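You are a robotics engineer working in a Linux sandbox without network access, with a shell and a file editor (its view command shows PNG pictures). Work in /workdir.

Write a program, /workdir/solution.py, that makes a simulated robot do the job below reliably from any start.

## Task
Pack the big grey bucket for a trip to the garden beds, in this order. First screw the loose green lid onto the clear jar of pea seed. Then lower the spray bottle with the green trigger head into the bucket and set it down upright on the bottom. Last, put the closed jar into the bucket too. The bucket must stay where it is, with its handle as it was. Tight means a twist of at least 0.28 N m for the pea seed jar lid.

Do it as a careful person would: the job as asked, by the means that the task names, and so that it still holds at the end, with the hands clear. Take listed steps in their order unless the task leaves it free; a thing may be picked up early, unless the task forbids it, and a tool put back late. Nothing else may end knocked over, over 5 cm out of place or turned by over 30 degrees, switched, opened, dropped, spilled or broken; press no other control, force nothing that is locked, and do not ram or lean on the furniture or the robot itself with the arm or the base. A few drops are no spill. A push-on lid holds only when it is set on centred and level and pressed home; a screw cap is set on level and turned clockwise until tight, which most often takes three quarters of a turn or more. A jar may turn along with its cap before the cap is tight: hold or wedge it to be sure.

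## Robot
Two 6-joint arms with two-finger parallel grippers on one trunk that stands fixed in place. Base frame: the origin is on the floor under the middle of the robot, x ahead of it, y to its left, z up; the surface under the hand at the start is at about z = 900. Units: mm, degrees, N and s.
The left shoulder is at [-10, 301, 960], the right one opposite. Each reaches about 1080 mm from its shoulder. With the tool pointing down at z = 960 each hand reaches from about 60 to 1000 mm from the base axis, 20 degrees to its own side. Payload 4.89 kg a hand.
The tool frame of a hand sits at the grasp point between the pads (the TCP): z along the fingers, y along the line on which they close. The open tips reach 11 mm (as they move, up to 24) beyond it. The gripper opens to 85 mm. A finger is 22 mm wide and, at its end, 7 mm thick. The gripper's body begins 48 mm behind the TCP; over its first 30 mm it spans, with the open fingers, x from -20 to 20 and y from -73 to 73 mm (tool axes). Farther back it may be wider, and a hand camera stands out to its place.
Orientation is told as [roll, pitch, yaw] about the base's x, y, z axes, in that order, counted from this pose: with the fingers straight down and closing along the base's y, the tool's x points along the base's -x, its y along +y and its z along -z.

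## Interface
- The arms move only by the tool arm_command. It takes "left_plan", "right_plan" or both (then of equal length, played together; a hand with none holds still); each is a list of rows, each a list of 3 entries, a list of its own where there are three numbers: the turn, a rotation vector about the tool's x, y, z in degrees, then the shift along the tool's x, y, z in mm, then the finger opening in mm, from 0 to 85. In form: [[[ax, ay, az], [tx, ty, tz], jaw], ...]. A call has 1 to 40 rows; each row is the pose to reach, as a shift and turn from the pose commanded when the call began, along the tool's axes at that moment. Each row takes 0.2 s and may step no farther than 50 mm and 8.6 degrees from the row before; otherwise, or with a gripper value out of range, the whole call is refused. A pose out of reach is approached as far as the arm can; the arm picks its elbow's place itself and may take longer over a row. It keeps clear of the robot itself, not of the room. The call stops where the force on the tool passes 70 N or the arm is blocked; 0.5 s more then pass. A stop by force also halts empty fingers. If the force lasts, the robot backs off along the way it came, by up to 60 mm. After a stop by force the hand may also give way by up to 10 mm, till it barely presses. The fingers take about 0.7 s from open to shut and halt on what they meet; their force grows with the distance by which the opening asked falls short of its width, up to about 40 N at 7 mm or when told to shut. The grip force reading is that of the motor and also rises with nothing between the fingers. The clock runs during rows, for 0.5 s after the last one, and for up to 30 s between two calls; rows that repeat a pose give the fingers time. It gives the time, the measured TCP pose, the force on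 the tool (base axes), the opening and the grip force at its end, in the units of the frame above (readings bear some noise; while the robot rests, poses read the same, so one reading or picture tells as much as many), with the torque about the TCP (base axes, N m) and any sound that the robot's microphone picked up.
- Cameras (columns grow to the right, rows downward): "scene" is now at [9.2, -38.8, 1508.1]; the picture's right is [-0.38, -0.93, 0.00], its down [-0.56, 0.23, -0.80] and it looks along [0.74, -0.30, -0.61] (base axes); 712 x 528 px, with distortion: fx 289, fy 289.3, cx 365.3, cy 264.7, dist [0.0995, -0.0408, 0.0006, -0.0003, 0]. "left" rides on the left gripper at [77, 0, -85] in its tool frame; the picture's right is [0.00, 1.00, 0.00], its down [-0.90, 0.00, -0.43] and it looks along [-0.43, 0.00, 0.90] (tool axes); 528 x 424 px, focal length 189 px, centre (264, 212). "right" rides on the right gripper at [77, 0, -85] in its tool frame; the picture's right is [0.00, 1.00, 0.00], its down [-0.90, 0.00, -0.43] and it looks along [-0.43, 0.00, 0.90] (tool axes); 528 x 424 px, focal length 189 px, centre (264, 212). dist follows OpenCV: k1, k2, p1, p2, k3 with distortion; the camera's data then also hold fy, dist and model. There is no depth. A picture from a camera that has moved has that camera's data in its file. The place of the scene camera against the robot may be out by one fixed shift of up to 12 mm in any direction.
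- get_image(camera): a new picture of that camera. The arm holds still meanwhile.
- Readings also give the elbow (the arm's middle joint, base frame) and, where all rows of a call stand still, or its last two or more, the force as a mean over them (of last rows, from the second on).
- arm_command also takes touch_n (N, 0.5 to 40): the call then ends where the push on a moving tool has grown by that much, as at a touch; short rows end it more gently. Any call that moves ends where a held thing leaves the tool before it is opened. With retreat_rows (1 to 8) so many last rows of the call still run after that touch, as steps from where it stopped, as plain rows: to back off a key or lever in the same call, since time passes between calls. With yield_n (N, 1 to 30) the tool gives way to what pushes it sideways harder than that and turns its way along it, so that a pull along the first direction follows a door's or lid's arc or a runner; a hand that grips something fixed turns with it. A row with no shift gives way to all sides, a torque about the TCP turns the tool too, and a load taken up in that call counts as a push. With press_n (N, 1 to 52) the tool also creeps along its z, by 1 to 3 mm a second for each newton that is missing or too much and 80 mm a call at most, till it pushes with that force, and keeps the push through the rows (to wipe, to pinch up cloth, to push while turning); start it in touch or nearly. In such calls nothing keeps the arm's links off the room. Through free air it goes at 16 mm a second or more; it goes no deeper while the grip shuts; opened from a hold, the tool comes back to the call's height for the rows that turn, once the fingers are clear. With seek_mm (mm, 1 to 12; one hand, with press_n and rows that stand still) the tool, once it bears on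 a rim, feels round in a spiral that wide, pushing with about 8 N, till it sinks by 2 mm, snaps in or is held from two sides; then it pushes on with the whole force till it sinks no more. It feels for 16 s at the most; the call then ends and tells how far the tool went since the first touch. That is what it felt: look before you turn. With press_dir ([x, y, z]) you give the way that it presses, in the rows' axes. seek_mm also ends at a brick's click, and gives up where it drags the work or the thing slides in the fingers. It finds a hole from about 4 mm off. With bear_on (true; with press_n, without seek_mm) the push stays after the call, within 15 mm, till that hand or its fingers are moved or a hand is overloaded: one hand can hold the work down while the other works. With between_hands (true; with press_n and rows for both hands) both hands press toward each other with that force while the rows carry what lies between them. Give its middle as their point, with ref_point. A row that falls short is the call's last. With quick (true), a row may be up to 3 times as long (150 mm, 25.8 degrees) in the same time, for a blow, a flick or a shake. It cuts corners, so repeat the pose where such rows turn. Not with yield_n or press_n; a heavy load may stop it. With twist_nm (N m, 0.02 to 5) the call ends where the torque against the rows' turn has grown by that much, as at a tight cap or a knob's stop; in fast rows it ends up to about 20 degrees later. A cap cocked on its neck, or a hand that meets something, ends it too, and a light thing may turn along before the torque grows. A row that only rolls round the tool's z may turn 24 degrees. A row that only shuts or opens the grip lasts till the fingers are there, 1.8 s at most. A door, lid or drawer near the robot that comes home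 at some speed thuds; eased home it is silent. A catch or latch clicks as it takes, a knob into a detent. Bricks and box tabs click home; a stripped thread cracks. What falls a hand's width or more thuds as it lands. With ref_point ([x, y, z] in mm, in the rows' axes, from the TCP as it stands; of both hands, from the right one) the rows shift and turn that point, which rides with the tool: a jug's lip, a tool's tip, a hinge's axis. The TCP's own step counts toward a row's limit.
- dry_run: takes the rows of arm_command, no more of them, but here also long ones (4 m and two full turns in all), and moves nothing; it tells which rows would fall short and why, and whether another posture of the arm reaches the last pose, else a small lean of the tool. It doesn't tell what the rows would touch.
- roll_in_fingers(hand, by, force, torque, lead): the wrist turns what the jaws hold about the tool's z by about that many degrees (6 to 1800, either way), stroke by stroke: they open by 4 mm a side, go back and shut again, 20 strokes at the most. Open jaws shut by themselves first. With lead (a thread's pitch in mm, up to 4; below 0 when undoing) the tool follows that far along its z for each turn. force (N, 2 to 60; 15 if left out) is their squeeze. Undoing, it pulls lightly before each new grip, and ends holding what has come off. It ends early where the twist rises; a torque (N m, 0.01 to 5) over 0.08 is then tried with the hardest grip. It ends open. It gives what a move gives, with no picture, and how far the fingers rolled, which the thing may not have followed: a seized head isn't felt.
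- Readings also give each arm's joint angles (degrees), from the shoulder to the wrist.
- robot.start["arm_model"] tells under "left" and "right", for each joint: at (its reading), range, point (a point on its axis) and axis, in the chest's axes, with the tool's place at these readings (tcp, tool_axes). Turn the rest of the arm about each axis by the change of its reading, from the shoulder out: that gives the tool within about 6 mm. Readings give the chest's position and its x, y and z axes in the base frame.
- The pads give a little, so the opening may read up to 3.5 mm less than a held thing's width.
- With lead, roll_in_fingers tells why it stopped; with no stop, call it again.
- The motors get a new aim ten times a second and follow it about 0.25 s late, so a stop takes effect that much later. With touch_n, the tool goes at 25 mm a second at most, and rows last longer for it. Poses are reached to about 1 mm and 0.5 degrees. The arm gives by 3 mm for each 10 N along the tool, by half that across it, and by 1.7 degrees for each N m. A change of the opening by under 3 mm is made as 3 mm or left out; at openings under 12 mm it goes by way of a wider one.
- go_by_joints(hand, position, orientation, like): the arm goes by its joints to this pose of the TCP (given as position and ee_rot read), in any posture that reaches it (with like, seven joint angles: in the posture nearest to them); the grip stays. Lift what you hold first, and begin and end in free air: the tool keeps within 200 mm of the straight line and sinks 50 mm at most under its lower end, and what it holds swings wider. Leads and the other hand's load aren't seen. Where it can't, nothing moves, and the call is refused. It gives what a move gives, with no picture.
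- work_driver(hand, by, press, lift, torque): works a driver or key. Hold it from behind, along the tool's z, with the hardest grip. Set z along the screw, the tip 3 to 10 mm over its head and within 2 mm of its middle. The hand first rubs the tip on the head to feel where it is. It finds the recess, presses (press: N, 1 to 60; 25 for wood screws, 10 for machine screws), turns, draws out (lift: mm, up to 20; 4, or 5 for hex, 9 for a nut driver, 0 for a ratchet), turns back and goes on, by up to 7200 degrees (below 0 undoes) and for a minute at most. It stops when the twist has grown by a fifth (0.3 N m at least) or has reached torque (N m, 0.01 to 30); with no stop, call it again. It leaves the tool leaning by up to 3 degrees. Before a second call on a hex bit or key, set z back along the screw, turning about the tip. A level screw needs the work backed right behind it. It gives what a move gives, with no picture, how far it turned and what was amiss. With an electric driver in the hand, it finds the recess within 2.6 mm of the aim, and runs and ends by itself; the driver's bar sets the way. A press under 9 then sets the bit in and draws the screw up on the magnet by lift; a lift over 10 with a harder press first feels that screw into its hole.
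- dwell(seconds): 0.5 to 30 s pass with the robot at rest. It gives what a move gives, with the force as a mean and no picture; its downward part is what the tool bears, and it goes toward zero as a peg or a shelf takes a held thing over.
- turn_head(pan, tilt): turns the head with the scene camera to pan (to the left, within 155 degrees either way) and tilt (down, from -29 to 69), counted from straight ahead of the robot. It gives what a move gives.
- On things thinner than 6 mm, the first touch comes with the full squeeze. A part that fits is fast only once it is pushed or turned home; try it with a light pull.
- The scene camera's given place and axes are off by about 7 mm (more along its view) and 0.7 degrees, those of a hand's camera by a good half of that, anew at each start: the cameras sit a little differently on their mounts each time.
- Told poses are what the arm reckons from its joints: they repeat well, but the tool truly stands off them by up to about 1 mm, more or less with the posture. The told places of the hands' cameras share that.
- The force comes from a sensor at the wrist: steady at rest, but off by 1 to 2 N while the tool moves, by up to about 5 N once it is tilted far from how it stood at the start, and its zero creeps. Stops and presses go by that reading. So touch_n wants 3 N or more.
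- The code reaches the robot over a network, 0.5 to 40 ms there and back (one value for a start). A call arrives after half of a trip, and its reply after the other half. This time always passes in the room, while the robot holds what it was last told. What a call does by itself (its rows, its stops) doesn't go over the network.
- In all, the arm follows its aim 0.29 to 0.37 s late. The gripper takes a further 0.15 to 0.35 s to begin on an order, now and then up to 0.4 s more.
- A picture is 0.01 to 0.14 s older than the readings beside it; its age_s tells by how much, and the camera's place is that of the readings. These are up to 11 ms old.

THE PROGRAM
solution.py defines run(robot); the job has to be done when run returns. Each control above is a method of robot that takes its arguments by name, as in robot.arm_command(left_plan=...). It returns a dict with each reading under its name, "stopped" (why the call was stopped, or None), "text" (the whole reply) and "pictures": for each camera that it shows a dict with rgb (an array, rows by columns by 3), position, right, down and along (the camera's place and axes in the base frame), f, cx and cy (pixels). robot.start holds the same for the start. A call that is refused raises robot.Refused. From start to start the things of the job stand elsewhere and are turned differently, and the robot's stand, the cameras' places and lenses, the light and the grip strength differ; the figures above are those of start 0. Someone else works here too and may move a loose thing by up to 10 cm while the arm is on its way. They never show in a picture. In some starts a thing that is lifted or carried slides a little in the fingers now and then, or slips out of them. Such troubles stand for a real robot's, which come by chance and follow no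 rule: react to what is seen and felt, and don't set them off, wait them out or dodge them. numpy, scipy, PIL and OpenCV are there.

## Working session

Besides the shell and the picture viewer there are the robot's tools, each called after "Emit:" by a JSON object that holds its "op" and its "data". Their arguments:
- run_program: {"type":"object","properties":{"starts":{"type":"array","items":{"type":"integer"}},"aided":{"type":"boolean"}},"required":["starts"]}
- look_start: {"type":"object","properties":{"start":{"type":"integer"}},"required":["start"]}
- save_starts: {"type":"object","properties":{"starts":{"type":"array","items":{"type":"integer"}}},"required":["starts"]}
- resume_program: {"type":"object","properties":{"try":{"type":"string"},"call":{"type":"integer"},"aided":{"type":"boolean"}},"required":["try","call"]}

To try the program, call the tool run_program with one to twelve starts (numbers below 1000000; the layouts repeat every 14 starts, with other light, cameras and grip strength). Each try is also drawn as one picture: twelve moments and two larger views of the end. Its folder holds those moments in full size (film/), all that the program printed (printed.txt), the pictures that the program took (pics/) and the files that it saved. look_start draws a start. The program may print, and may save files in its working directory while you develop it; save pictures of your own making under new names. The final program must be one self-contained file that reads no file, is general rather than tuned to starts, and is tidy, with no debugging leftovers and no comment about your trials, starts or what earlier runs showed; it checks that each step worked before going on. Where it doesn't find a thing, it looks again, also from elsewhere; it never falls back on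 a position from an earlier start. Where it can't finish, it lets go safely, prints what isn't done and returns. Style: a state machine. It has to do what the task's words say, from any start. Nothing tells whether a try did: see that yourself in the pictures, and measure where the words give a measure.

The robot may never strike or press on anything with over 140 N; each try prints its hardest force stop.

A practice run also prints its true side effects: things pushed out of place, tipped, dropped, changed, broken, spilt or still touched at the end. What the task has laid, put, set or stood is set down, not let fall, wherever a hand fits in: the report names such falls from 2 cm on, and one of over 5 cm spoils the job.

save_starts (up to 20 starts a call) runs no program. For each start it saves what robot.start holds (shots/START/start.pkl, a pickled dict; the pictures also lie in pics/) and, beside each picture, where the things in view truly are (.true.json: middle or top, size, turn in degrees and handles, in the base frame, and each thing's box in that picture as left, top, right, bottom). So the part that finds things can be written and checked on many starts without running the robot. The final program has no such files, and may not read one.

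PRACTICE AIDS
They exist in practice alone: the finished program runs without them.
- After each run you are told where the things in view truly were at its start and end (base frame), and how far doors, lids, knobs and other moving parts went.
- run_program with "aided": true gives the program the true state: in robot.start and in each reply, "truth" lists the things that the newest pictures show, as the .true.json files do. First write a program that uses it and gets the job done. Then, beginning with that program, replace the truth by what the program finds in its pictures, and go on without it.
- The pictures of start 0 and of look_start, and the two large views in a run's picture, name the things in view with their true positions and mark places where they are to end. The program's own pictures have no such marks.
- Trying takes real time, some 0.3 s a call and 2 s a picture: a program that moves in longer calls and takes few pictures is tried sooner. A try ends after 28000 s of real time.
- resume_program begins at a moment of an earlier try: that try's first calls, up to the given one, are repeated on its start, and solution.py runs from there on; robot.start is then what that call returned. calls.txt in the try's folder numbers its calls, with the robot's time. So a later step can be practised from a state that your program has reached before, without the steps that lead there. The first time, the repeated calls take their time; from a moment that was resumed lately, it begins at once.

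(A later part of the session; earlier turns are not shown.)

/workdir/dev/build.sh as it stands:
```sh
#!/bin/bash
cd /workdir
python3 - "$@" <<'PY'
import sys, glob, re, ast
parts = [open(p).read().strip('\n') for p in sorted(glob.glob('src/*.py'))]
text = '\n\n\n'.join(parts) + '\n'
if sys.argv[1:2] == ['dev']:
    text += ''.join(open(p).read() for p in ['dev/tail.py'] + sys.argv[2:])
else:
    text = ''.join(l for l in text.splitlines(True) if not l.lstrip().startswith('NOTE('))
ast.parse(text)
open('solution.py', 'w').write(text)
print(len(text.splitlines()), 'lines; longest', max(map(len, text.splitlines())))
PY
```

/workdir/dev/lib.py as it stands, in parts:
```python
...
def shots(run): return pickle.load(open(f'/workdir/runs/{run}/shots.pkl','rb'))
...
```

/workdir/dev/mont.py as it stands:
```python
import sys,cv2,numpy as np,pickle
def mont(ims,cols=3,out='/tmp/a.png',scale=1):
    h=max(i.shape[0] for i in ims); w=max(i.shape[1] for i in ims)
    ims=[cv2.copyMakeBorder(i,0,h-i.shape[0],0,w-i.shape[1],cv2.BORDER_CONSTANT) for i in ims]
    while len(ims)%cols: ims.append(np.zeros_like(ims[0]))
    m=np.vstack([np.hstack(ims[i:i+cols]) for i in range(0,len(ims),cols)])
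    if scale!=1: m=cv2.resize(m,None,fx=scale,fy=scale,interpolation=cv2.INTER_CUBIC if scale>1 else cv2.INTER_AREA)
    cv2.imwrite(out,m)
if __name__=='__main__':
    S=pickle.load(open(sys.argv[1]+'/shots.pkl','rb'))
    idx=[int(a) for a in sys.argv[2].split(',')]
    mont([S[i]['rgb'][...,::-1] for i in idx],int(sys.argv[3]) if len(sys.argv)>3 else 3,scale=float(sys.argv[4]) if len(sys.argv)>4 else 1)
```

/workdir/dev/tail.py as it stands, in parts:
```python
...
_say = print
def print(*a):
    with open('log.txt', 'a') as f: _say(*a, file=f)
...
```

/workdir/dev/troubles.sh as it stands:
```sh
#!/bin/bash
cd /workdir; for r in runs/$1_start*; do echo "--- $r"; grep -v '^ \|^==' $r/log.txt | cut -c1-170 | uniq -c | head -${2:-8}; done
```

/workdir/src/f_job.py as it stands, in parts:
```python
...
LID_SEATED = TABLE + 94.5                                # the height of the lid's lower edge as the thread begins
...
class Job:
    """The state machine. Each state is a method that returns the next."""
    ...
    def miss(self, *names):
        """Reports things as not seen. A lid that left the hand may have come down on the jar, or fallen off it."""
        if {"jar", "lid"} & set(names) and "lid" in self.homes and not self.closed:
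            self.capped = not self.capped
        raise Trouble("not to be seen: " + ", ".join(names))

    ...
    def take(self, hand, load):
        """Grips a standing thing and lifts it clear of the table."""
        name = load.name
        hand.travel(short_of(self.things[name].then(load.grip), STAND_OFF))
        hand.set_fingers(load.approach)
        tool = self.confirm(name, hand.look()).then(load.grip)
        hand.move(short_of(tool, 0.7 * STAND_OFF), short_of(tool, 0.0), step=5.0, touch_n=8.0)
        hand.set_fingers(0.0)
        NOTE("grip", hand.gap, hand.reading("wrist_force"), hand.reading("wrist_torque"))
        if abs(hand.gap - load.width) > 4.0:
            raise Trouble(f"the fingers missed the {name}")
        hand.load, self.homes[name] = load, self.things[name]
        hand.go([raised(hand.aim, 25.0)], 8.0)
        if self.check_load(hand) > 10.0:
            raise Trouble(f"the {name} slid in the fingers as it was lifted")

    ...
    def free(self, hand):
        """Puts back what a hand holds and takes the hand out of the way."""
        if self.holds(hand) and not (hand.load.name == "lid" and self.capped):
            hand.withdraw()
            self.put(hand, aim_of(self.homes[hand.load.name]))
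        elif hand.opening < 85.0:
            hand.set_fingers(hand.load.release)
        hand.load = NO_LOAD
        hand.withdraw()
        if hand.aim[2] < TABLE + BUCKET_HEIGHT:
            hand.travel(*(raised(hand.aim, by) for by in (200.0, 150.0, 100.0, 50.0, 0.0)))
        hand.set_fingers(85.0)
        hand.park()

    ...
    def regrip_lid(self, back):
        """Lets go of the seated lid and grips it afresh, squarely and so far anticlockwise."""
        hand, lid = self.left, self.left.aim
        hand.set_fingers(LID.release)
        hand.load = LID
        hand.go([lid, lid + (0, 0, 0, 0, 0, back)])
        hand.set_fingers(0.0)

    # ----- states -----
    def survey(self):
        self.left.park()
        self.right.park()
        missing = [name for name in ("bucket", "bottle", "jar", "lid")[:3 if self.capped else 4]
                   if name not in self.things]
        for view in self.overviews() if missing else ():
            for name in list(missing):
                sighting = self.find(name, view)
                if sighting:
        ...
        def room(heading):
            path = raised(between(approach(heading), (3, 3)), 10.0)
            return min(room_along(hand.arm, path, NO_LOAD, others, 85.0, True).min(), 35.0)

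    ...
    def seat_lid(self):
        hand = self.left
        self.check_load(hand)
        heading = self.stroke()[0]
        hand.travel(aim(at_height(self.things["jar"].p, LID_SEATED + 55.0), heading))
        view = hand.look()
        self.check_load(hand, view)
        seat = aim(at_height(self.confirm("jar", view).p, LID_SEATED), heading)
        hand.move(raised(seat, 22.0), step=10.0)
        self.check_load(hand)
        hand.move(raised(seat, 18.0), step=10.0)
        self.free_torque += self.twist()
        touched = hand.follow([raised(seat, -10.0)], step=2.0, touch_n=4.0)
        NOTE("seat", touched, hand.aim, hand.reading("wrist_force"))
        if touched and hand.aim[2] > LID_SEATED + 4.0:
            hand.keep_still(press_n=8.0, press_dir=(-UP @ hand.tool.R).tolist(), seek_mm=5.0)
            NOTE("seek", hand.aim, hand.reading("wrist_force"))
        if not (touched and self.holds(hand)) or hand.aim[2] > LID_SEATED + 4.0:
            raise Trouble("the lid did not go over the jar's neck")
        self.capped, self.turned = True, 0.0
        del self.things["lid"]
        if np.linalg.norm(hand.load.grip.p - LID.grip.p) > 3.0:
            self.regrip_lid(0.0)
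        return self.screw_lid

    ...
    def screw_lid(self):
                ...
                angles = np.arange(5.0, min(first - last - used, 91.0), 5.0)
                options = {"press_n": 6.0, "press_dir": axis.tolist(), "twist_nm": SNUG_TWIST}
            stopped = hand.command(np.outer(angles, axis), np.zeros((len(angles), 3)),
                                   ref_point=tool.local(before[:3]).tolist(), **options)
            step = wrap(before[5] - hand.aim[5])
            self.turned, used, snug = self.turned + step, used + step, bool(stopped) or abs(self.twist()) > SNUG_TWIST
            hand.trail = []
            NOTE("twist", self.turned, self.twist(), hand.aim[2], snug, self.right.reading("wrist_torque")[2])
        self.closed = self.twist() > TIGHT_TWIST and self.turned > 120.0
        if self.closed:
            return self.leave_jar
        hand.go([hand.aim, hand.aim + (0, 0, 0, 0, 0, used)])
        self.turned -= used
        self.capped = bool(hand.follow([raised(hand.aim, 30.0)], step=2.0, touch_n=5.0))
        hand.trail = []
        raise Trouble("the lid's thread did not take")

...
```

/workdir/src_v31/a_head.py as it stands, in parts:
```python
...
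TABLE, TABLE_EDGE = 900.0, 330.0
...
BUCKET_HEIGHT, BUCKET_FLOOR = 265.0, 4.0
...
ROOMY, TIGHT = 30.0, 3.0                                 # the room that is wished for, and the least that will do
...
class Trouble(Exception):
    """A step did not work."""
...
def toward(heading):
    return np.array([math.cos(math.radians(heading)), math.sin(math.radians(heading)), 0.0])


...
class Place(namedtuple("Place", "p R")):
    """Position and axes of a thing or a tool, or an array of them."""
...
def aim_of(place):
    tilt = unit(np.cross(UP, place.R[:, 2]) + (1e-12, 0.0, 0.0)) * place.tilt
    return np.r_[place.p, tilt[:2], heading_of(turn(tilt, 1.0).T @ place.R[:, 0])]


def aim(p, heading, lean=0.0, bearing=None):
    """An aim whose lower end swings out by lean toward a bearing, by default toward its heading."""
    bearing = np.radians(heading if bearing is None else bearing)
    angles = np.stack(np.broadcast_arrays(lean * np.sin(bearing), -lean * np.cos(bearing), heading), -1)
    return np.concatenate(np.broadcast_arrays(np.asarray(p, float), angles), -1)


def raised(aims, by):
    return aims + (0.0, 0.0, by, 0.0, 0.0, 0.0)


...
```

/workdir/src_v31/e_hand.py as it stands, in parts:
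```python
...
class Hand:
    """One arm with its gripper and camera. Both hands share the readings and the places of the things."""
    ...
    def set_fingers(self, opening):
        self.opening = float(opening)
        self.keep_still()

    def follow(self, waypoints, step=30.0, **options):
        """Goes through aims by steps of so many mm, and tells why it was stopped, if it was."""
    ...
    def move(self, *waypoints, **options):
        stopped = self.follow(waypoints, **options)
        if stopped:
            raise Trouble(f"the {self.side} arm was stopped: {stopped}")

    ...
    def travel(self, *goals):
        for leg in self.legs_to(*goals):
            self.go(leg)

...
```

```bash
cd /workdir; dev/troubles.sh 035 14; for r in runs/035_*; do grep "^==" $r/log.txt | awk '{printf "%s ", $2}'; echo; grep twist $r/log.txt | tail -1; grep "lid NOT" $r/log.txt | head -1; done; grep -n INJECTED -A200 runs/035_start181/log.txt | grep -v "NOT FOUND" | cut -c1-190 | head -80
```

```text
--- runs/035_start181
      1 INJECTED drop off centre [-1.1 -4.3  0. ]
      1 seat_lid: INJECTED
      1 survey: not to be seen: jar, lid
      1 screw_lid: the lid's thread did not take
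     10 recover: the right arm has no clear way to go
      1 give_up: the right arm has no clear way to go
      1 Not done: screwing the lid on, packing the bottle, packing the jar, the last check
--- runs/035_start185
      1 INJECTED drop off centre [ 1.7 -5.9  0. ]
      1 seat_lid: INJECTED
      1 take_lid: not to be seen: lid
      5 measure: not to be seen: jar
--- runs/035_start186
      1 INJECTED drop off centre [6.1 4.6 0. ]
      1 seat_lid: INJECTED
--- runs/035_start187
      1 INJECTED drop off centre [-1.7  6.7  0. ]
      1 seat_lid: INJECTED
--- runs/035_start188
      1 INJECTED drop off centre [-3.5 -7.8  0. ]
      1 seat_lid: INJECTED
--- runs/035_start189
      1 INJECTED drop off centre [-5.  -4.4  0. ]
      1 seat_lid: INJECTED
survey measure take_lid hold_jar seat_lid recover survey recover survey measure hold_jar reach_lid screw_lid recover recover recover recover recover recover recover recover recover recover recover 
   twist 295.99 -0.05 993.70 True -0.25
   [19] lid NOT FOUND true [482.  11. 987.  43.  20.]
survey measure take_lid hold_jar seat_lid recover survey measure take_lid recover survey measure hold_jar reach_lid screw_lid leave_jar measure recover survey measure recover survey measure recover survey measure recover survey measure recover survey measure pack_bottle 
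   twist 151.05 0.61 988.94 True -0.49
   [31] lid NOT FOUND true [ 532. -162.  984.   34.   24.]
survey measure take_lid hold_jar seat_lid recover survey measure take_lid hold_jar seat_lid screw_lid leave_jar measure pack_bottle 
   twist 262.30 0.43 991.83 True -0.08
survey measure take_lid hold_jar seat_lid recover survey measure take_lid turn_lid_over take_lid hold_jar seat_lid screw_lid leave_jar measure pack_bottle 
   twist 263.20 0.46 991.29 True -1.12
survey measure take_lid hold_jar seat_lid recover survey measure take_lid turn_lid_over take_lid hold_jar seat_lid screw_lid leave_jar measure pack_bottle 
   twist 263.10 0.47 991.02 True -0.28
survey measure take_lid hold_jar seat_lid recover survey measure take_lid turn_lid_over take_lid hold_jar seat_lid screw_lid leave_jar measure pack_bottle 
   twist 266.10 0.49 993.50 True -0.09
31:INJECTED drop off centre [-1.1 -4.3  0. ]
32:seat_lid: INJECTED
33-== recover #55 t=116.4
34-== survey #66 t=147.1
35-   [19] bottle [ 617.4 -430.1   49.9] sup 0.98 err [ 19.6 -26.4  -1.1]
54-survey: not to be seen: jar, lid
55-== recover #87 t=182.2
56-== survey #91 t=194.3
57-   [28] bottle [ 617.1 -430.3   50.2] sup 0.98 err [ 19.4 -26.5  -0.8]
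58-   [28] jar [507.8   0.5   0. ] sup 0.76 err [ 22.8 -14.5   0. ]
59-== measure #93 t=195.6
60-   [29] bucket [800.2  32.5   0. ] sup 0.85 err [ 22.2 -12.5   0. ]
61-   [30] jar [480.8  12.3   0. ] sup 0.85 err [-4.2 -2.7  0. ]
62-   [31] bucket [774.9  42.7   0. ] sup 0.82 err [-3.1 -2.3  0. ]
63-   [32] bottle [ 597.  -404.4   51.4] sup 0.93 err [-0.8 -0.6  0.4]
64-== hold_jar #102 t=211.5
65-   hold 30 35.00
66-   [33] jar [484.6  12.3 -44.1] sup 0.47 err [-0.4 -2.7  0. ]
67-== reach_lid #108 t=226.9
68-   [34] jar [480.    9.8 -44.1] sup 0.59 err [-7.  -3.2  0. ]
69-== screw_lid #114 t=242.7
70-   #115 arm_command ['stopped in row 2 (left hand): the torque grew by the amount asked; the commanded pose is now the mea']
71-   twist 1.00 -0.27 994.60 True 0.00
72-   twist 4.10 0.15 994.70 True -0.44
73-   twist 8.40 0.08 994.60 False -0.36
74-   #118 arm_command ['stopped in row 3 (left hand): the torque grew by the amount asked; the commanded pose is now the mea']
75-   twist 14.00 -0.14 994.30 True -0.10
76-   twist 16.80 0.16 994.50 True -0.43
77-   twist 20.80 0.17 994.60 True -0.54
78-   twist 24.90 0.22 994.90 True -0.53
79-   twist 28.90 0.24 994.70 True -0.59
80-   twist 32.70 0.23 994.70 True -0.58
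81-   twist 36.60 0.18 994.70 True -0.53
82-   twist 40.90 0.10 994.60 False -0.34
83-   #126 arm_command ['stopped in row 3 (left hand): the torque grew by the amount asked; the commanded pose is now the mea']
84-   twist 43.50 -0.12 994.60 True -0.14
85-   twist 46.80 0.12 994.60 False -0.35
86-   #128 arm_command ['stopped in row 3 (left hand): the torque grew by the amount asked; the commanded pose is now the mea']
87-   twist 49.00 -0.15 994.70 True -0.12
88-   twist 51.90 0.11 994.80 False -0.41
89-   #130 arm_command ['stopped in row 3 (left hand): the torque grew by the amount asked; the commanded pose is now the mea']
90-   twist 54.30 -0.14 994.70 True -0.06
91-   twist 57.50 0.21 994.80 True -0.53
92-   twist 61.60 0.19 995.00 True -0.56
93-   twist 65.50 0.19 994.90 True -0.50
94-   twist 69.80 0.05 994.80 False -0.39
95-   #135 arm_command ['stopped in row 3 (left hand): the torque grew by the amount asked; the commanded pose is now the mea']
96-   twist 75.70 -0.07 994.70 True -0.27
97-   twist 79.30 0.10 994.90 False -0.50
98-   #137 arm_command ['stopped in row 3 (left hand): the torque grew by the amount asked; the commanded pose is now the mea']
99-   twist 86.70 -0.16 995.00 True -0.15
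100-   twist 90.00 0.07 995.11 False -0.46
101-   #139 arm_command ['stopped in row 2 (left hand): the torque grew by the amount asked; the commanded pose is now the mea']
102-   twist 91.99 -0.22 994.81 True -0.13
103-   twist 94.69 0.16 995.01 True -0.39
104-   twist 98.89 0.13 994.91 False -0.37
105-   #142 arm_command ['stopped in row 3 (left hand): the torque grew by the amount asked; the commanded pose is now the mea']
106-   twist 107.49 -0.05 994.51 True -0.16
107-   twist 111.09 0.09 994.81 False -0.35
108-   #144 arm_command ['stopped in row 3 (left hand): the torque grew by the amount asked; the commanded pose is now the mea']
109-   twist 113.19 -0.11 995.01 True -0.05
110-   twist 116.59 0.08 995.21 False -0.23
111-   #146 arm_command ['stopped in row 3 (left hand): the torque grew by the amount asked; the commanded pose is now the mea']
112-   twist 120.29 -0.14 994.91 True -0.06
113-   twist 123.29 0.14 995.11 False -0.32
114-   #148 arm_command ['stopped in row 3 (left hand): the torque grew by the amount asked; the commanded pose is now the mea']
115-   twist 126.49 -0.24 994.91 True -0.02
116-   twist 129.59 0.14 995.01 False -0.48
117-   #150 arm_command ['stopped in row 3 (left hand): the torque grew by the amount asked; the commanded pose is now the mea']
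118-   twist 138.99 -0.06 994.62 True -0.25
119-   twist 142.58 0.12 994.82 False -0.37
120-   #152 arm_command ['stopped in row 3 (left hand): the torque grew by the amount asked; the commanded pose is now the mea']
121-   twist 145.77 -0.07 994.93 True -0.26
122-   twist 148.77 0.08 995.03 False -0.41
123-   #154 arm_command ['stopped in row 3 (left hand): the torque grew by the amount asked; the commanded pose is now the mea']
124-   twist 152.77 -0.12 994.73 True -0.21
125-   twist 155.87 0.11 994.83 False -0.46
126-   #156 arm_command ['stopped in row 3 (left hand): the torque grew by the amount asked; the commanded pose is now the mea']
127-   twist 158.27 -0.21 994.53 True -0.11
128-   twist 161.47 0.11 995.04 False -0.44
```

```bash
cd /workdir; tail -42 runs/035_start181/log.txt | cut -c1-190 | head -30; grep -n "leave_jar" -A70 runs/035_start185/log.txt | grep "jar\|==" | cut -c1-150 | head -60; for f in runs/02[2-9]_*/log.txt runs/03[0-4]_*/log.txt; do grep "twist" $f | grep -v arm_command | tail -1 | awk '{print int($2/10)*10}'; done | sort -n | uniq -c
```

```text
   #164 arm_command ['stopped in row 3 (left hand): the torque grew by the amount asked; the commanded pose is now the mea']
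   twist 192.94 -0.16 994.06 True -0.12
   twist 196.24 0.03 994.16 False -0.24
   #166 arm_command ['stopped in row 4 (left hand): the torque grew by the amount asked; the commanded pose is now the mea']
   twist 203.63 0.00 993.66 True -0.10
   twist 206.93 0.05 993.87 False -0.19
   #168 arm_command ['stopped in row 3 (left hand): the torque grew by the amount asked; the commanded pose is now the mea']
   twist 210.02 -0.02 993.77 True -0.26
   twist 213.82 0.01 993.87 False -0.31
   #170 arm_command ['stopped in row 14 (left hand): the torque grew by the amount asked; the commanded pose is now the me']
   twist 270.41 -0.03 994.68 True -0.24
   twist 274.01 0.02 994.48 False -0.28
   #172 arm_command ['stopped in row 4 (left hand): the torque grew by the amount asked; the commanded pose is now the mea']
   twist 286.90 -0.24 993.89 True -0.03
   twist 289.90 0.03 993.99 False -0.37
   #174 arm_command ['stopped in row 3 (left hand): the torque grew by the amount asked; the commanded pose is now the mea']
   twist 295.99 -0.05 993.70 True -0.25
   #178 arm_command ['stopped in row 4 (left hand): the force on the tool changed by as much as was asked; the commanded p']
screw_lid: the lid's thread did not take
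== recover #178 t=340.4
recover: the right arm has no clear way to go
== recover #185 t=360.6
recover: the right arm has no clear way to go
== recover #186 t=361.9
recover: the right arm has no clear way to go
== recover #187 t=363.2
recover: the right arm has no clear way to go
== recover #188 t=364.5
recover: the right arm has no clear way to go
== recover #189 t=365.8
104:== leave_jar #163 t=320.3
105-== measure #173 t=346.9
107-   [43] jar NOT FOUND true [ 541. -159.  900. -136.    0.]
108-   [44] jar NOT FOUND true [ 541. -159.  900. -136.    0.]
109-   [45] jar NOT FOUND true [ 541. -159.  900. -136.    0.]
110-   [46] jar NOT FOUND true [ 541. -159.  900. -136.    0.]
111-measure: not to be seen: jar
112-== recover #185 t=364.4
113-== survey #189 t=372.6
115-   [47] jar NOT FOUND true [ 541. -159.  900. -136.    0.]
116-   [48] jar [ 543.9 -191.8  172.8] LYING sup 0.94 err [-48.2 -26.4   0. ]
117-== measure #193 t=375.2
119-   [50] jar NOT FOUND true [ 541. -159.  900. -136.    0.]
120-   [51] jar NOT FOUND true [ 541. -159.  900. -136.    0.]
121-   [52] jar NOT FOUND true [ 541. -159.  900. -136.    0.]
122-   [53] jar NOT FOUND true [ 541. -159.  900. -136.    0.]
123-measure: not to be seen: jar
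124-== recover #204 t=391.4
125-== survey #208 t=399.4
127-   [54] jar NOT FOUND true [ 541. -159.  900. -136.    0.]
128-   [55] jar [ 544.  -191.4  173.1] LYING sup 0.96 err [-48.1 -26.2   0. ]
129-== measure #212 t=402.2
131-   [57] jar NOT FOUND true [ 541. -159.  900. -136.    0.]
132-   [58] jar NOT FOUND true [ 541. -159.  900. -136.    0.]
133-   [59] jar NOT FOUND true [ 541. -159.  900. -136.    0.]
134-   [60] jar NOT FOUND true [ 541. -159.  900. -136.    0.]
135-measure: not to be seen: jar
136-== recover #223 t=418.2
137-== survey #227 t=426.4
139-   [61] jar NOT FOUND true [ 541. -159.  900. -136.    0.]
140-   [62] jar NOT FOUND true [ 541. -159.  900. -136.    0.]
141-   [63] jar [ 533.1 -182.   170.4] LYING sup 0.64 err [-58.7 -14.4   0. ]
142-== measure #233 t=430.9
144-   [65] jar NOT FOUND true [ 541. -159.  900. -136.    0.]
145-   [66] jar NOT FOUND true [ 541. -159.  900. -136.    0.]
146-   [67] jar NOT FOUND true [ 541. -159.  900. -136.    0.]
147-   [68] jar NOT FOUND true [ 541. -159.  900. -136.    0.]
148-measure: not to be seen: jar
149-== recover #244 t=447.0
150-== survey #248 t=455.2
152-   [69] jar NOT FOUND true [ 541. -159.  900. -136.    0.]
153-   [70] jar [ 543.9 -191.9  172.8] LYING sup 0.94 err [-48.2 -26.5   0. ]
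154-== measure #252 t=458.0
156-   [72] jar NOT FOUND true [ 541. -159.  900. -136.    0.]
157-   [73] jar NOT FOUND true [ 541. -159.  900. -136.    0.]
158-   [74] jar NOT FOUND true [ 541. -159.  900. -136.    0.]
159-   [75] jar NOT FOUND true [ 541. -159.  900. -136.    0.]
160-measure: not to be seen: jar
161-== recover #263 t=474.2
162-== survey #267 t=482.3
164-   [76] jar NOT FOUND true [ 541. -159.  900. -136.    0.]
165-   [77] jar [ 544.  -191.4  173.3] LYING sup 0.89 err [-48.2 -26.4   0. ]
166-== measure #271 t=485.1
168-   [79] jar NOT FOUND true [ 541. -159.  900. -136.    0.]
169-   [80] jar NOT FOUND true [ 541. -159.  900. -136.    0.]
170-   [81] jar [ 552.8 -167.6 -171.5] LYING sup 0.35 err [-39.2 -16.2   0. ]
173-== pack_bottle #286 t=508.3
      2 160
      5 170
      3 230
      1 240
     24 250
     68 260
      1 360
```

```bash
cd /workdir; ls runs/035_start181; sed -n '100,112p;176,190p' runs/035_start181/calls.txt | cut -c1-260; python - <<'EOF'
exec(open('/workdir/dev/lib.py').read())
S=shots('035_start181')
for p in S[-2:]:
    print(p['cam'],p['state'],{k:v for k,v in p['readings'].items() if 'right' in k},{k:aim_of(Place(*v)) for k,v in p['things'].items()})
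EOF
```

```text
calls.txt
film
film.png
log.txt
pics
printed.txt
shots.pkl
solution.py
100 208.8 s arm_command
101 208.8 s get_image
102 211.5 s arm_command
103 214.8 s go_by_joints
104 218.4 s arm_command
105 218.5 s get_image
106 220.4 s arm_command
107 224.3 s arm_command
108 226.9 s arm_command
109 229.2 s arm_command
110 235.5 s arm_command
111 235.6 s get_image
112 237.3 s arm_command
176 337.1 s arm_command
177 339.0 s arm_command
178 340.4 s arm_command
179 342.3 s arm_command
180 345.2 s arm_command
181 346.9 s arm_command
182 353.4 s arm_command
183 354.6 s arm_command
184 356.3 s arm_command
185 360.6 s arm_command
186 361.9 s arm_command
187 363.2 s arm_command
188 364.5 s arm_command
189 365.8 s arm_command
190 367.1 s arm_command
right hold_jar {'right_position': [394.7, -37.0, 1050.0], 'right_ee_rot': [-0.3, 87.0, -150.5], 'right_wrist_force': [-1.7, 0.3, -3.8], 'right_wrist_torque': [0.3, -0.4, -0.28], 'right_finger_gap': 84.8, 'right_finger_force': 0.0, 'right_joint angles': [37.1, -8.4, 0.0, 132.2, 30.8, -97.3, 0.4], 'right_elbow': [5.9, -452.0, 1379.8], 'right_mean force': [-1.41, 0.0, -1.29]} {'bucket': array([774.9,  42.7, 900. ,   0. ,   0. ,   0. ]), 'bottle': array([ 597. , -404.4,  900. ,    0. ,    0. ,   51.4]), 'jar': array([480.8,  12.3, 900. ,   0. ,   0. , -44.1])}
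left reach_lid {'right_position': [484.8, 12.3, 959.1], 'right_ee_rot': [-0.7, 87.0, -150.8], 'right_wrist_force': [-2.4, 0.5, -4.1], 'right_wrist_torque': [0.32, -0.44, -0.26], 'right_finger_gap': 66.5, 'right_finger_force': 37.8, 'right_joint angles': [34.7, 14.6, 0.0, 125.3, 46.8, -94.8, 0.3], 'right_elbow': [144.2, -352.9, 1371.0], 'right_mean force': [-2.04, 0.04, -3.94]} {'bucket': array([774.9,  42.7, 900. ,   0. ,   0. ,   0. ]), 'bottle': array([ 597. , -404.4,  900. ,    0. ,    0. ,   51.4]), 'jar': array([484.6,  12.3, 900. ,   0. ,   0. , -44.1])}
```

View /workdir/runs/035_start181/film.png

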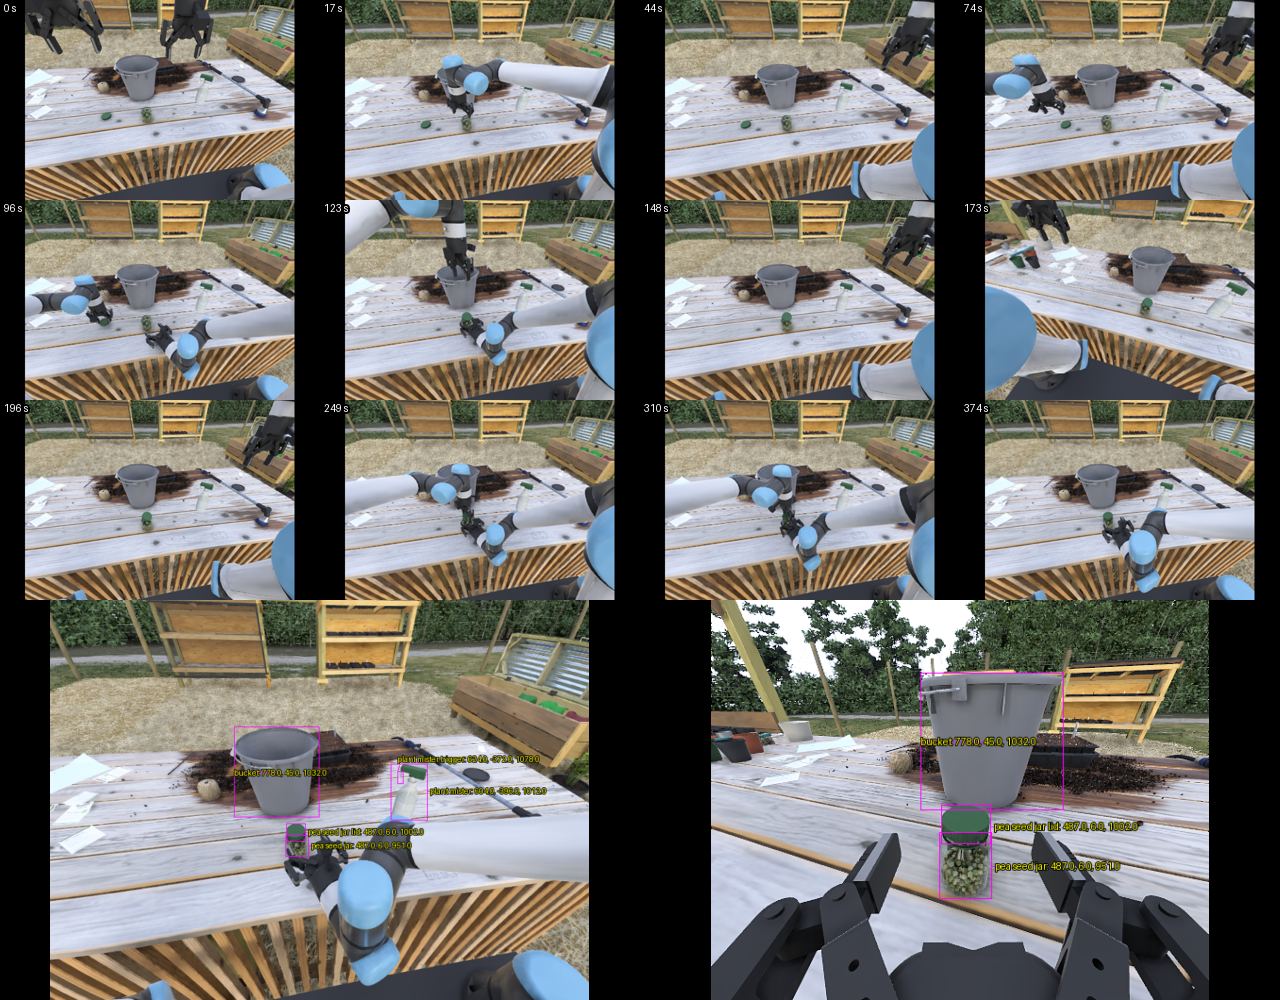

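```bash
cd /workdir; cat > dev/probe.py <<'EOF'

def run(robot):
    import pickle
    pickle.dump({k: v for k, v in robot.start.items() if k != 'pictures'}, open('probe.pkl', 'wb'))
    _say({k: v for k, v in robot.start.items() if k.startswith('right')})
EOF
dev/build.sh dev dev/probe.py
```

```text
1600 lines; longest 298
```

Emit:
{"op": "resume_program", "data": {"try": "035_start181", "call": 186, "aided": true}}

```text
start 181: the program ran to its end; ended at 362 s after 0 calls; force stops 0; side effects: none; picture: runs/036_start181/film.png
truly, at the start (base frame, mm): pea seed jar middle [484.0, 15.0, 951.0], turned 112.0 degrees; plant mister middle [604.0, -396.0, 1012.0], turned -129.0 degrees; bucket middle [778.0, 45.0, 1032.0], turned 173.0 degrees; plant mister trigger middle [624.0, -372.0, 1078.0], turned to -0.0 degrees (shut 0.0, open 20.0)
truly, at the end (base frame, mm): pea seed jar middle [487.0, 6.0, 951.0], turned 95.0 degrees; plant mister middle [604.0, -396.0, 1012.0], turned -129.0 degrees; bucket middle [778.0, 45.0, 1032.0], turned 173.0 degrees; pea seed jar lid middle [487.0, 6.0, 1002.0], turned 41.0 degrees; plant mister trigger middle [624.0, -372.0, 1078.0], turned to -0.0 degrees (shut 0.0, open 20.0)
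truly, parts that move: plant mister trigger turns from 0 (shut) to 20 (open) degrees: -0 at the start, -0 to -0 on the way, -0 at the end; bucket handle turns from 93 (shut) to -93 (open) degrees: 93 at the start, 93 to 93 on the way, 93 at the end
{'right_position': [390.7, -23.2, 1053.7], 'right_ee_rot': [-3.0, 85.5, -165.1], 'right_wrist_force': [-2.0, 1.1, -4.8], 'right_mean force': [-1.96, 1.04, -4.79], 'right_wrist_torque': [0.24, -0.57, -0.35], 'right_finger_gap': 84.8, 'right_finger_force': 0.1, 'right_joint angles': [49.3, -1.3, 0.0, 124.2, 27.6, -121.2, 3.0], 'right_elbow': [48.2, -423.0, 1385.1]}
```

```bash
cd /workdir; python - <<'EOF'
p='/workdir/src/f_job.py'; s=open(p).read()
def rep(a,b):
    global s
    assert s.count(a)==1,(s.count(a),a); s=s.replace(a,b)
rep('''        if hand.aim[2] < TABLE + BUCKET_HEIGHT:
            hand.travel(*(raised(hand.aim, by) for by in (200.0, 150.0, 100.0, 50.0, 0.0)))
''','''        higher = [raised(hand.aim, by) for by in (200.0, 150.0, 100.0, 50.0, 0.0)]
        if hand.aim[2] < TABLE + BUCKET_HEIGHT and hand.room(higher).max() > TIGHT:
            hand.travel(*higher)
''')
rep('''        if {"jar", "lid"} & set(names) and "lid" in self.homes and not self.closed:
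            self.capped = not self.capped
''','''        if {"jar", "lid"} & set(names) and "lid" in self.homes and "bottle" not in self.homes:
            self.capped, self.closed = not self.capped, False
''')
rep('''    # ----- states -----
''','''    def pull_lid(self):
        """Tries the gripped lid with a light pull. If the thread does not hold it, it comes off the jar."""
        hand = self.left
        self.capped = bool(hand.follow([raised(hand.aim, 30.0)], step=2.0, touch_n=8.0))
        hand.trail = []

    # ----- states -----
''')
rep('''        del self.things["lid"]
''','''        self.things.pop("lid", None)
''')
rep('''        hand.set_fingers(0.0)
        return self.screw_lid
''','''        hand.set_fingers(0.0)
        self.pull_lid()
        return self.screw_lid if self.capped else self.seat_lid
''')
rep('''        self.capped = bool(hand.follow([raised(hand.aim, 30.0)], step=2.0, touch_n=5.0))
        hand.trail = []
        raise''','''        self.pull_lid()
        raise''')
rep('self.turned > 120.0','self.turned > 180.0')
open(p,'w').write(s)
p='/workdir/src/a_head.py'; s=open(p).read()
print(s[:900])
EOF
cat > dev/fault_cock.py <<'EOF'

_done = set(); _rng = np.random.default_rng(); _MID = _rng.uniform() < 0.25
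_command = Hand.command
def _faulty_command(self, turns, shifts, **options):
    if _MID and _S.state == 'screw_lid' and _S.job.turned > 80 and 'a' not in _done:
        _done.add('a'); raise Trouble('INJECTED mid screw')
    r = _command(self, turns, shifts, **options)
    if not _MID and _S.state == 'seat_lid' and self.side == 'left' and self.aim[2] < LID_SEATED + 19.5 and 'b' not in _done:
        _done.add('b'); d = _rng.uniform(3, 6) * toward(_rng.uniform(0, 360)); self.move(self.aim + np.r_[d, 0, 0, 0])
        print('INJECTED drop off centre', d); self.set_fingers(78); raise Trouble('INJECTED')
    return r
Hand.command = _faulty_command
def pack_bottle(self): return None
Job.pack_bottle = pack_bottle
EOF
dev/build.sh dev dev/fault_cock.py
```

```text
"""Pack the bucket: screw the lid onto the pea jar, stand the spray bottle in the bucket, add the jar.

The states run in this order:

    survey -> measure -> take_lid -> hold_jar -> seat_lid -> screw_lid -> leave_jar
           -> measure -> pack_bottle -> pack_jar -> inspect

The right hand holds the jar while the left one turns the lid. A lid that is upside down, on its edge
or hemmed in is first laid ready (turn_lid_over, shift_lid), and one that already sits on the jar is
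gripped there (reach_lid). A jar that has fallen over or is hemmed in is stood ready (shift_jar).
A step whose check fails leads to recover, which frees the hands and has the table surveyed anew.
A state that comes round too often leads to give_up.

Lengths are in mm and angles in degrees, in the base frame unless a name says otherwise.
"""
import copy
import itertools
import math
from collections import Counter, 
1616 lines; longest 298
```

Emit:
{"op": "run_program", "data": {"starts": [181,185,190,191,192,193,194,195,196,197], "aided": true}}

```text
start 181: the program ran to its end; ended at 485 s after 255 calls; force stops 0; side effects: none; picture: runs/037_start181/film.png
truly, at the start (base frame, mm): pea seed jar middle [484.0, 15.0, 951.0], turned 112.0 degrees; plant mister middle [604.0, -396.0, 1012.0], turned -129.0 degrees; bucket middle [778.0, 45.0, 1032.0], turned 173.0 degrees; plant mister trigger middle [624.0, -372.0, 1078.0], turned to -0.0 degrees (shut 0.0, open 20.0)
truly, at the end (base frame, mm): pea seed jar middle [484.0, 15.0, 951.0], turned 112.0 degrees; plant mister middle [604.0, -396.0, 1012.0], turned -129.0 degrees; bucket middle [778.0, 45.0, 1032.0], turned 173.0 degrees; plant mister trigger middle [624.0, -372.0, 1078.0], turned to -0.0 degrees (shut 0.0, open 20.0)
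truly, parts that move: plant mister trigger turns from 0 (shut) to 20 (open) degrees: -0 at the start, -0 to -0 on the way, -0 at the end; bucket handle turns from 93 (shut) to -93 (open) degrees: 93 at the start, 93 to 93 on the way, 93 at the end

start 185: the program ran to its end; ended at 267 s after 122 calls; force stops 0; side effects: none; picture: runs/037_start185/film.png
truly, at the start (base frame, mm): pea seed jar middle [530.0, -154.0, 951.0], turned -130.0 degrees; plant mister middle [683.0, -319.0, 1012.0], turned -76.0 degrees; bucket middle [768.0, -79.0, 1032.0], turned 14.0 degrees; plant mister trigger middle [676.0, -289.0, 1078.0], turned to -0.0 degrees (shut 0.0, open 20.0)
truly, at the end (base frame, mm): pea seed jar middle [529.0, -154.0, 951.0], turned -130.0 degrees; plant mister middle [683.0, -319.0, 1012.0], turned -76.0 degrees; bucket middle [768.0, -79.0, 1032.0], turned 14.0 degrees; plant mister trigger middle [676.0, -289.0, 1078.0], turned to -0.0 degrees (shut 0.0, open 20.0); bucket handle middle [801.0, -208.0, 1138.0], turned to 93.0 degrees (shut 93.0, open -93.0); pea seed jar lid middle [529.0, -154.0, 999.0], turned 130.0 degrees
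truly, parts that move: plant mister trigger turns from 0 (shut) to 20 (open) degrees: -0 at the start, -0 to -0 on the way, -0 at the end; bucket handle turns from 93 (shut) to -93 (open) degrees: 93 at the start, 93 to 93 on the way, 93 at the end

start 190: the program ran to its end; ended at 813 s after 399 calls; force stops 0; side effects: none; picture: runs/037_start190/film.png
truly, at the start (base frame, mm): pea seed jar middle [388.0, -61.0, 951.0], turned 116.0 degrees; plant mister middle [659.0, -403.0, 1012.0], turned -132.0 degrees; bucket middle [841.0, -50.0, 1032.0], turned -90.0 degrees; bucket handle middle [708.0, -50.0, 1138.0], turned to 93.0 degrees (shut 93.0, open -93.0)
truly, at the end (base frame, mm): pea seed jar middle [394.0, -64.0, 951.0], turned 104.0 degrees; plant mister middle [659.0, -403.0, 1012.0], turned -132.0 degrees; bucket middle [841.0, -50.0, 1032.0], turned -90.0 degrees; plant mister trigger middle [680.0, -379.0, 1078.0], turned to -0.0 degrees (shut 0.0, open 20.0); bucket handle middle [708.0, -50.0, 1138.0], turned to 93.0 degrees (shut 93.0, open -93.0)
truly, parts that move: bucket handle turns from 93 (shut) to -93 (open) degrees: 93 at the start, 93 to 93 on the way, 93 at the end; plant mister trigger turns from 0 (shut) to 20 (open) degrees: -0 at the start, -0 to -0 on the way, -0 at the end

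start 191: the program ran to its end; ended at 321 s after 150 calls; force stops 0; side effects: none; picture: runs/037_start191/film.png
truly, at the start (base frame, mm): pea seed jar middle [522.0, -118.0, 951.0], turned 119.0 degrees; plant mister middle [866.0, -533.0, 1012.0], turned 122.0 degrees; bucket middle [774.0, -88.0, 1032.0], turned 91.0 degrees
truly, at the end (base frame, mm): pea seed jar middle [521.0, -116.0, 951.0], turned 120.0 degrees; plant mister middle [866.0, -533.0, 1012.0], turned 122.0 degrees; bucket middle [774.0, -88.0, 1032.0], turned 91.0 degrees; plant mister trigger middle [883.0, -560.0, 1078.0], turned to -0.0 degrees (shut 0.0, open 20.0); watering wand middle [813.0, -789.0, 958.0], turned -90.0 degrees; wand valve middle [1097.0, -756.0, 954.0], turned to -0.0 degrees (shut 0.0, open 90.0)
truly, parts that move: plant mister trigger turns from 0 (shut) to 20 (open) degrees: -0 at the start, -0 to -0 on the way, -0 at the end; wand valve turns from 0 (shut) to 90 (open) degrees: -0 at the start, -0 to -0 on the way, -0 at the end; bucket handle turns from 93 (shut) to -93 (open) degrees: 93 at the start, 93 to 93 on the way, 93 at the end

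start 192: the program ran to its end; ended at 248 s after 114 calls; force stops 0; side effects: none; picture: runs/037_start192/film.png
truly, at the start (base frame, mm): pea seed jar middle [452.0, -11.0, 951.0], turned 100.0 degrees; plant mister middle [514.0, -344.0, 1012.0], turned -146.0 degrees; bucket middle [739.0, 56.0, 1032.0], turned -83.0 degrees; bucket handle middle [607.0, 41.0, 1138.0], turned to 93.0 degrees (shut 93.0, open -93.0); plant mister trigger middle [540.0, -327.0, 1078.0], turned to -0.0 degrees (shut 0.0, open 20.0)
truly, at the end (base frame, mm): pea seed jar middle [451.0, -12.0, 951.0], turned 100.0 degrees; plant mister middle [514.0, -344.0, 1012.0], turned -146.0 degrees; bucket middle [739.0, 56.0, 1032.0], turned -83.0 degrees; plant mister trigger middle [540.0, -327.0, 1078.0], turned to -0.0 degrees (shut 0.0, open 20.0); pea seed jar lid middle [451.0, -12.0, 999.0], turned 140.0 degrees; bucket handle middle [607.0, 41.0, 1138.0], turned to 93.0 degrees (shut 93.0, open -93.0)
truly, parts that move: bucket handle turns from 93 (shut) to -93 (open) degrees: 93 at the start, 93 to 93 on the way, 93 at the end; plant mister trigger turns from 0 (shut) to 20 (open) degrees: -0 at the start, -0 to -0 on the way, -0 at the end

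start 193: the program ran to its end; ended at 350 s after 161 calls; force stops 0; side effects: none; picture: runs/037_start193/film.png
truly, at the start (base frame, mm): pea seed jar middle [434.0, -73.0, 951.0], turned 4.0 degrees; plant mister middle [771.0, -430.0, 1012.0], turned -101.0 degrees; bucket middle [679.0, -87.0, 1032.0], turned 63.0 degrees
truly, at the end (base frame, mm): pea seed jar middle [434.0, -73.0, 951.0], turned 3.0 degrees; plant mister middle [771.0, -430.0, 1012.0], turned -101.0 degrees; bucket middle [679.0, -87.0, 1032.0], turned 63.0 degrees; plant mister trigger middle [777.0, -399.0, 1078.0], turned to -0.0 degrees (shut 0.0, open 20.0); bucket handle middle [797.0, -147.0, 1138.0], turned to 93.0 degrees (shut 93.0, open -93.0); watering wand middle [813.0, -789.0, 958.0], turned -90.0 degrees
truly, parts that move: bucket handle turns from 93 (shut) to -93 (open) degrees: 93 at the start, 93 to 93 on the way, 93 at the end; plant mister trigger turns from 0 (shut) to 20 (open) degrees: -0 at the start, -0 to -0 on the way, -0 at the end

start 194: the program ran to its end; ended at 327 s after 153 calls; force stops 0; side effects: none; picture: runs/037_start194/film.png
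truly, at the start (base frame, mm): pea seed jar middle [551.0, -90.0, 951.0], turned -134.0 degrees; plant mister middle [621.0, -497.0, 1012.0], turned -1.0 degrees; bucket middle [808.0, -42.0, 1032.0], turned 22.0 degrees
truly, at the end (base frame, mm): pea seed jar middle [551.0, -91.0, 951.0], turned -135.0 degrees; plant mister middle [621.0, -497.0, 1012.0], turned -1.0 degrees; bucket middle [808.0, -42.0, 1032.0], turned 22.0 degrees; plant mister trigger middle [590.0, -496.0, 1078.0], turned to -0.0 degrees (shut 0.0, open 20.0); bucket handle middle [857.0, -165.0, 1138.0], turned to 93.0 degrees (shut 93.0, open -93.0)
truly, parts that move: plant mister trigger turns from 0 (shut) to 20 (open) degrees: -0 at the start, -0 to -0 on the way, -0 at the end; bucket handle turns from 93 (shut) to -93 (open) degrees: 93 at the start, 93 to 93 on the way, 93 at the end

start 195: the program ran to its end; ended at 360 s after 171 calls; force stops 0; side effects: none; picture: runs/037_start195/film.png
truly, at the start (base frame, mm): pea seed jar middle [484.0, 15.0, 951.0], turned 112.0 degrees; plant mister middle [604.0, -396.0, 1012.0], turned -129.0 degrees; bucket middle [778.0, 45.0, 1032.0], turned 173.0 degrees
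truly, at the end (base frame, mm): pea seed jar middle [483.0, 19.0, 951.0], turned 113.0 degrees; plant mister middle [604.0, -396.0, 1012.0], turned -129.0 degrees; bucket middle [778.0, 45.0, 1032.0], turned 173.0 degrees; plant mister trigger middle [624.0, -372.0, 1078.0], turned to -0.0 degrees (shut 0.0, open 20.0); watering wand middle [813.0, -739.0, 958.0], turned -90.0 degrees
truly, parts that move: plant mister trigger turns from 0 (shut) to 20 (open) degrees: -0 at the start, -0 to -0 on the way, -0 at the end; bucket handle turns from 93 (shut) to -93 (open) degrees: 93 at the start, 93 to 93 on the way, 93 at the end

start 196: the program ran to its end; ended at 274 s after 130 calls; force stops 0; side effects: pea jar/cap is still touched; picture: runs/037_start196/film.png
truly, at the start (base frame, mm): pea seed jar middle [421.0, -9.0, 951.0], turned -154.0 degrees; plant mister middle [838.0, -470.0, 1012.0], turned -44.0 degrees; bucket middle [801.0, -117.0, 1032.0], turned -8.0 degrees
truly, at the end (base frame, mm): pea seed jar middle [420.0, -8.0, 951.0], turned -154.0 degrees; plant mister middle [838.0, -470.0, 1012.0], turned -44.0 degrees; bucket middle [801.0, -117.0, 1032.0], turned -8.0 degrees; pea seed jar lid middle [430.0, -15.0, 1112.0], turned 42.0 degrees; bucket handle middle [782.0, -249.0, 1138.0], turned to 93.0 degrees (shut 93.0, open -93.0)
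truly, parts that move: bucket handle turns from 93 (shut) to -93 (open) degrees: 93 at the start, 93 to 93 on the way, 93 at the end; plant mister trigger turns from 0 (shut) to 20 (open) degrees: -0 at the start, -0 to -0 on the way, -0 at the end

start 197: the program ran to its end; ended at 387 s after 186 calls; force stops 0; side effects: pea jar/cap is still touched; picture: runs/037_start197/film.png
truly, at the start (base frame, mm): pea seed jar middle [413.0, -43.0, 951.0], turned -114.0 degrees; plant mister middle [567.0, -329.0, 1012.0], turned 77.0 degrees; bucket middle [834.0, 75.0, 1032.0], turned -1.0 degrees; plant mister trigger middle [560.0, -360.0, 1078.0], turned to -0.0 degrees (shut 0.0, open 20.0)
truly, at the end (base frame, mm): pea seed jar middle [412.0, -40.0, 951.0], turned -112.0 degrees; plant mister middle [567.0, -329.0, 1012.0], turned 77.0 degrees; bucket middle [834.0, 75.0, 1032.0], turned -1.0 degrees; pea seed jar lid middle [422.0, -43.0, 1109.0], turned 39.0 degrees; bucket handle middle [833.0, -58.0, 1138.0], turned to 93.0 degrees (shut 93.0, open -93.0)
truly, parts that move: plant mister trigger turns from 0 (shut) to 20 (open) degrees: -0 at the start, -0 to -0 on the way, -0 at the end; bucket handle turns from 93 (shut) to -93 (open) degrees: 93 at the start, 93 to 93 on the way, 93 at the end
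```

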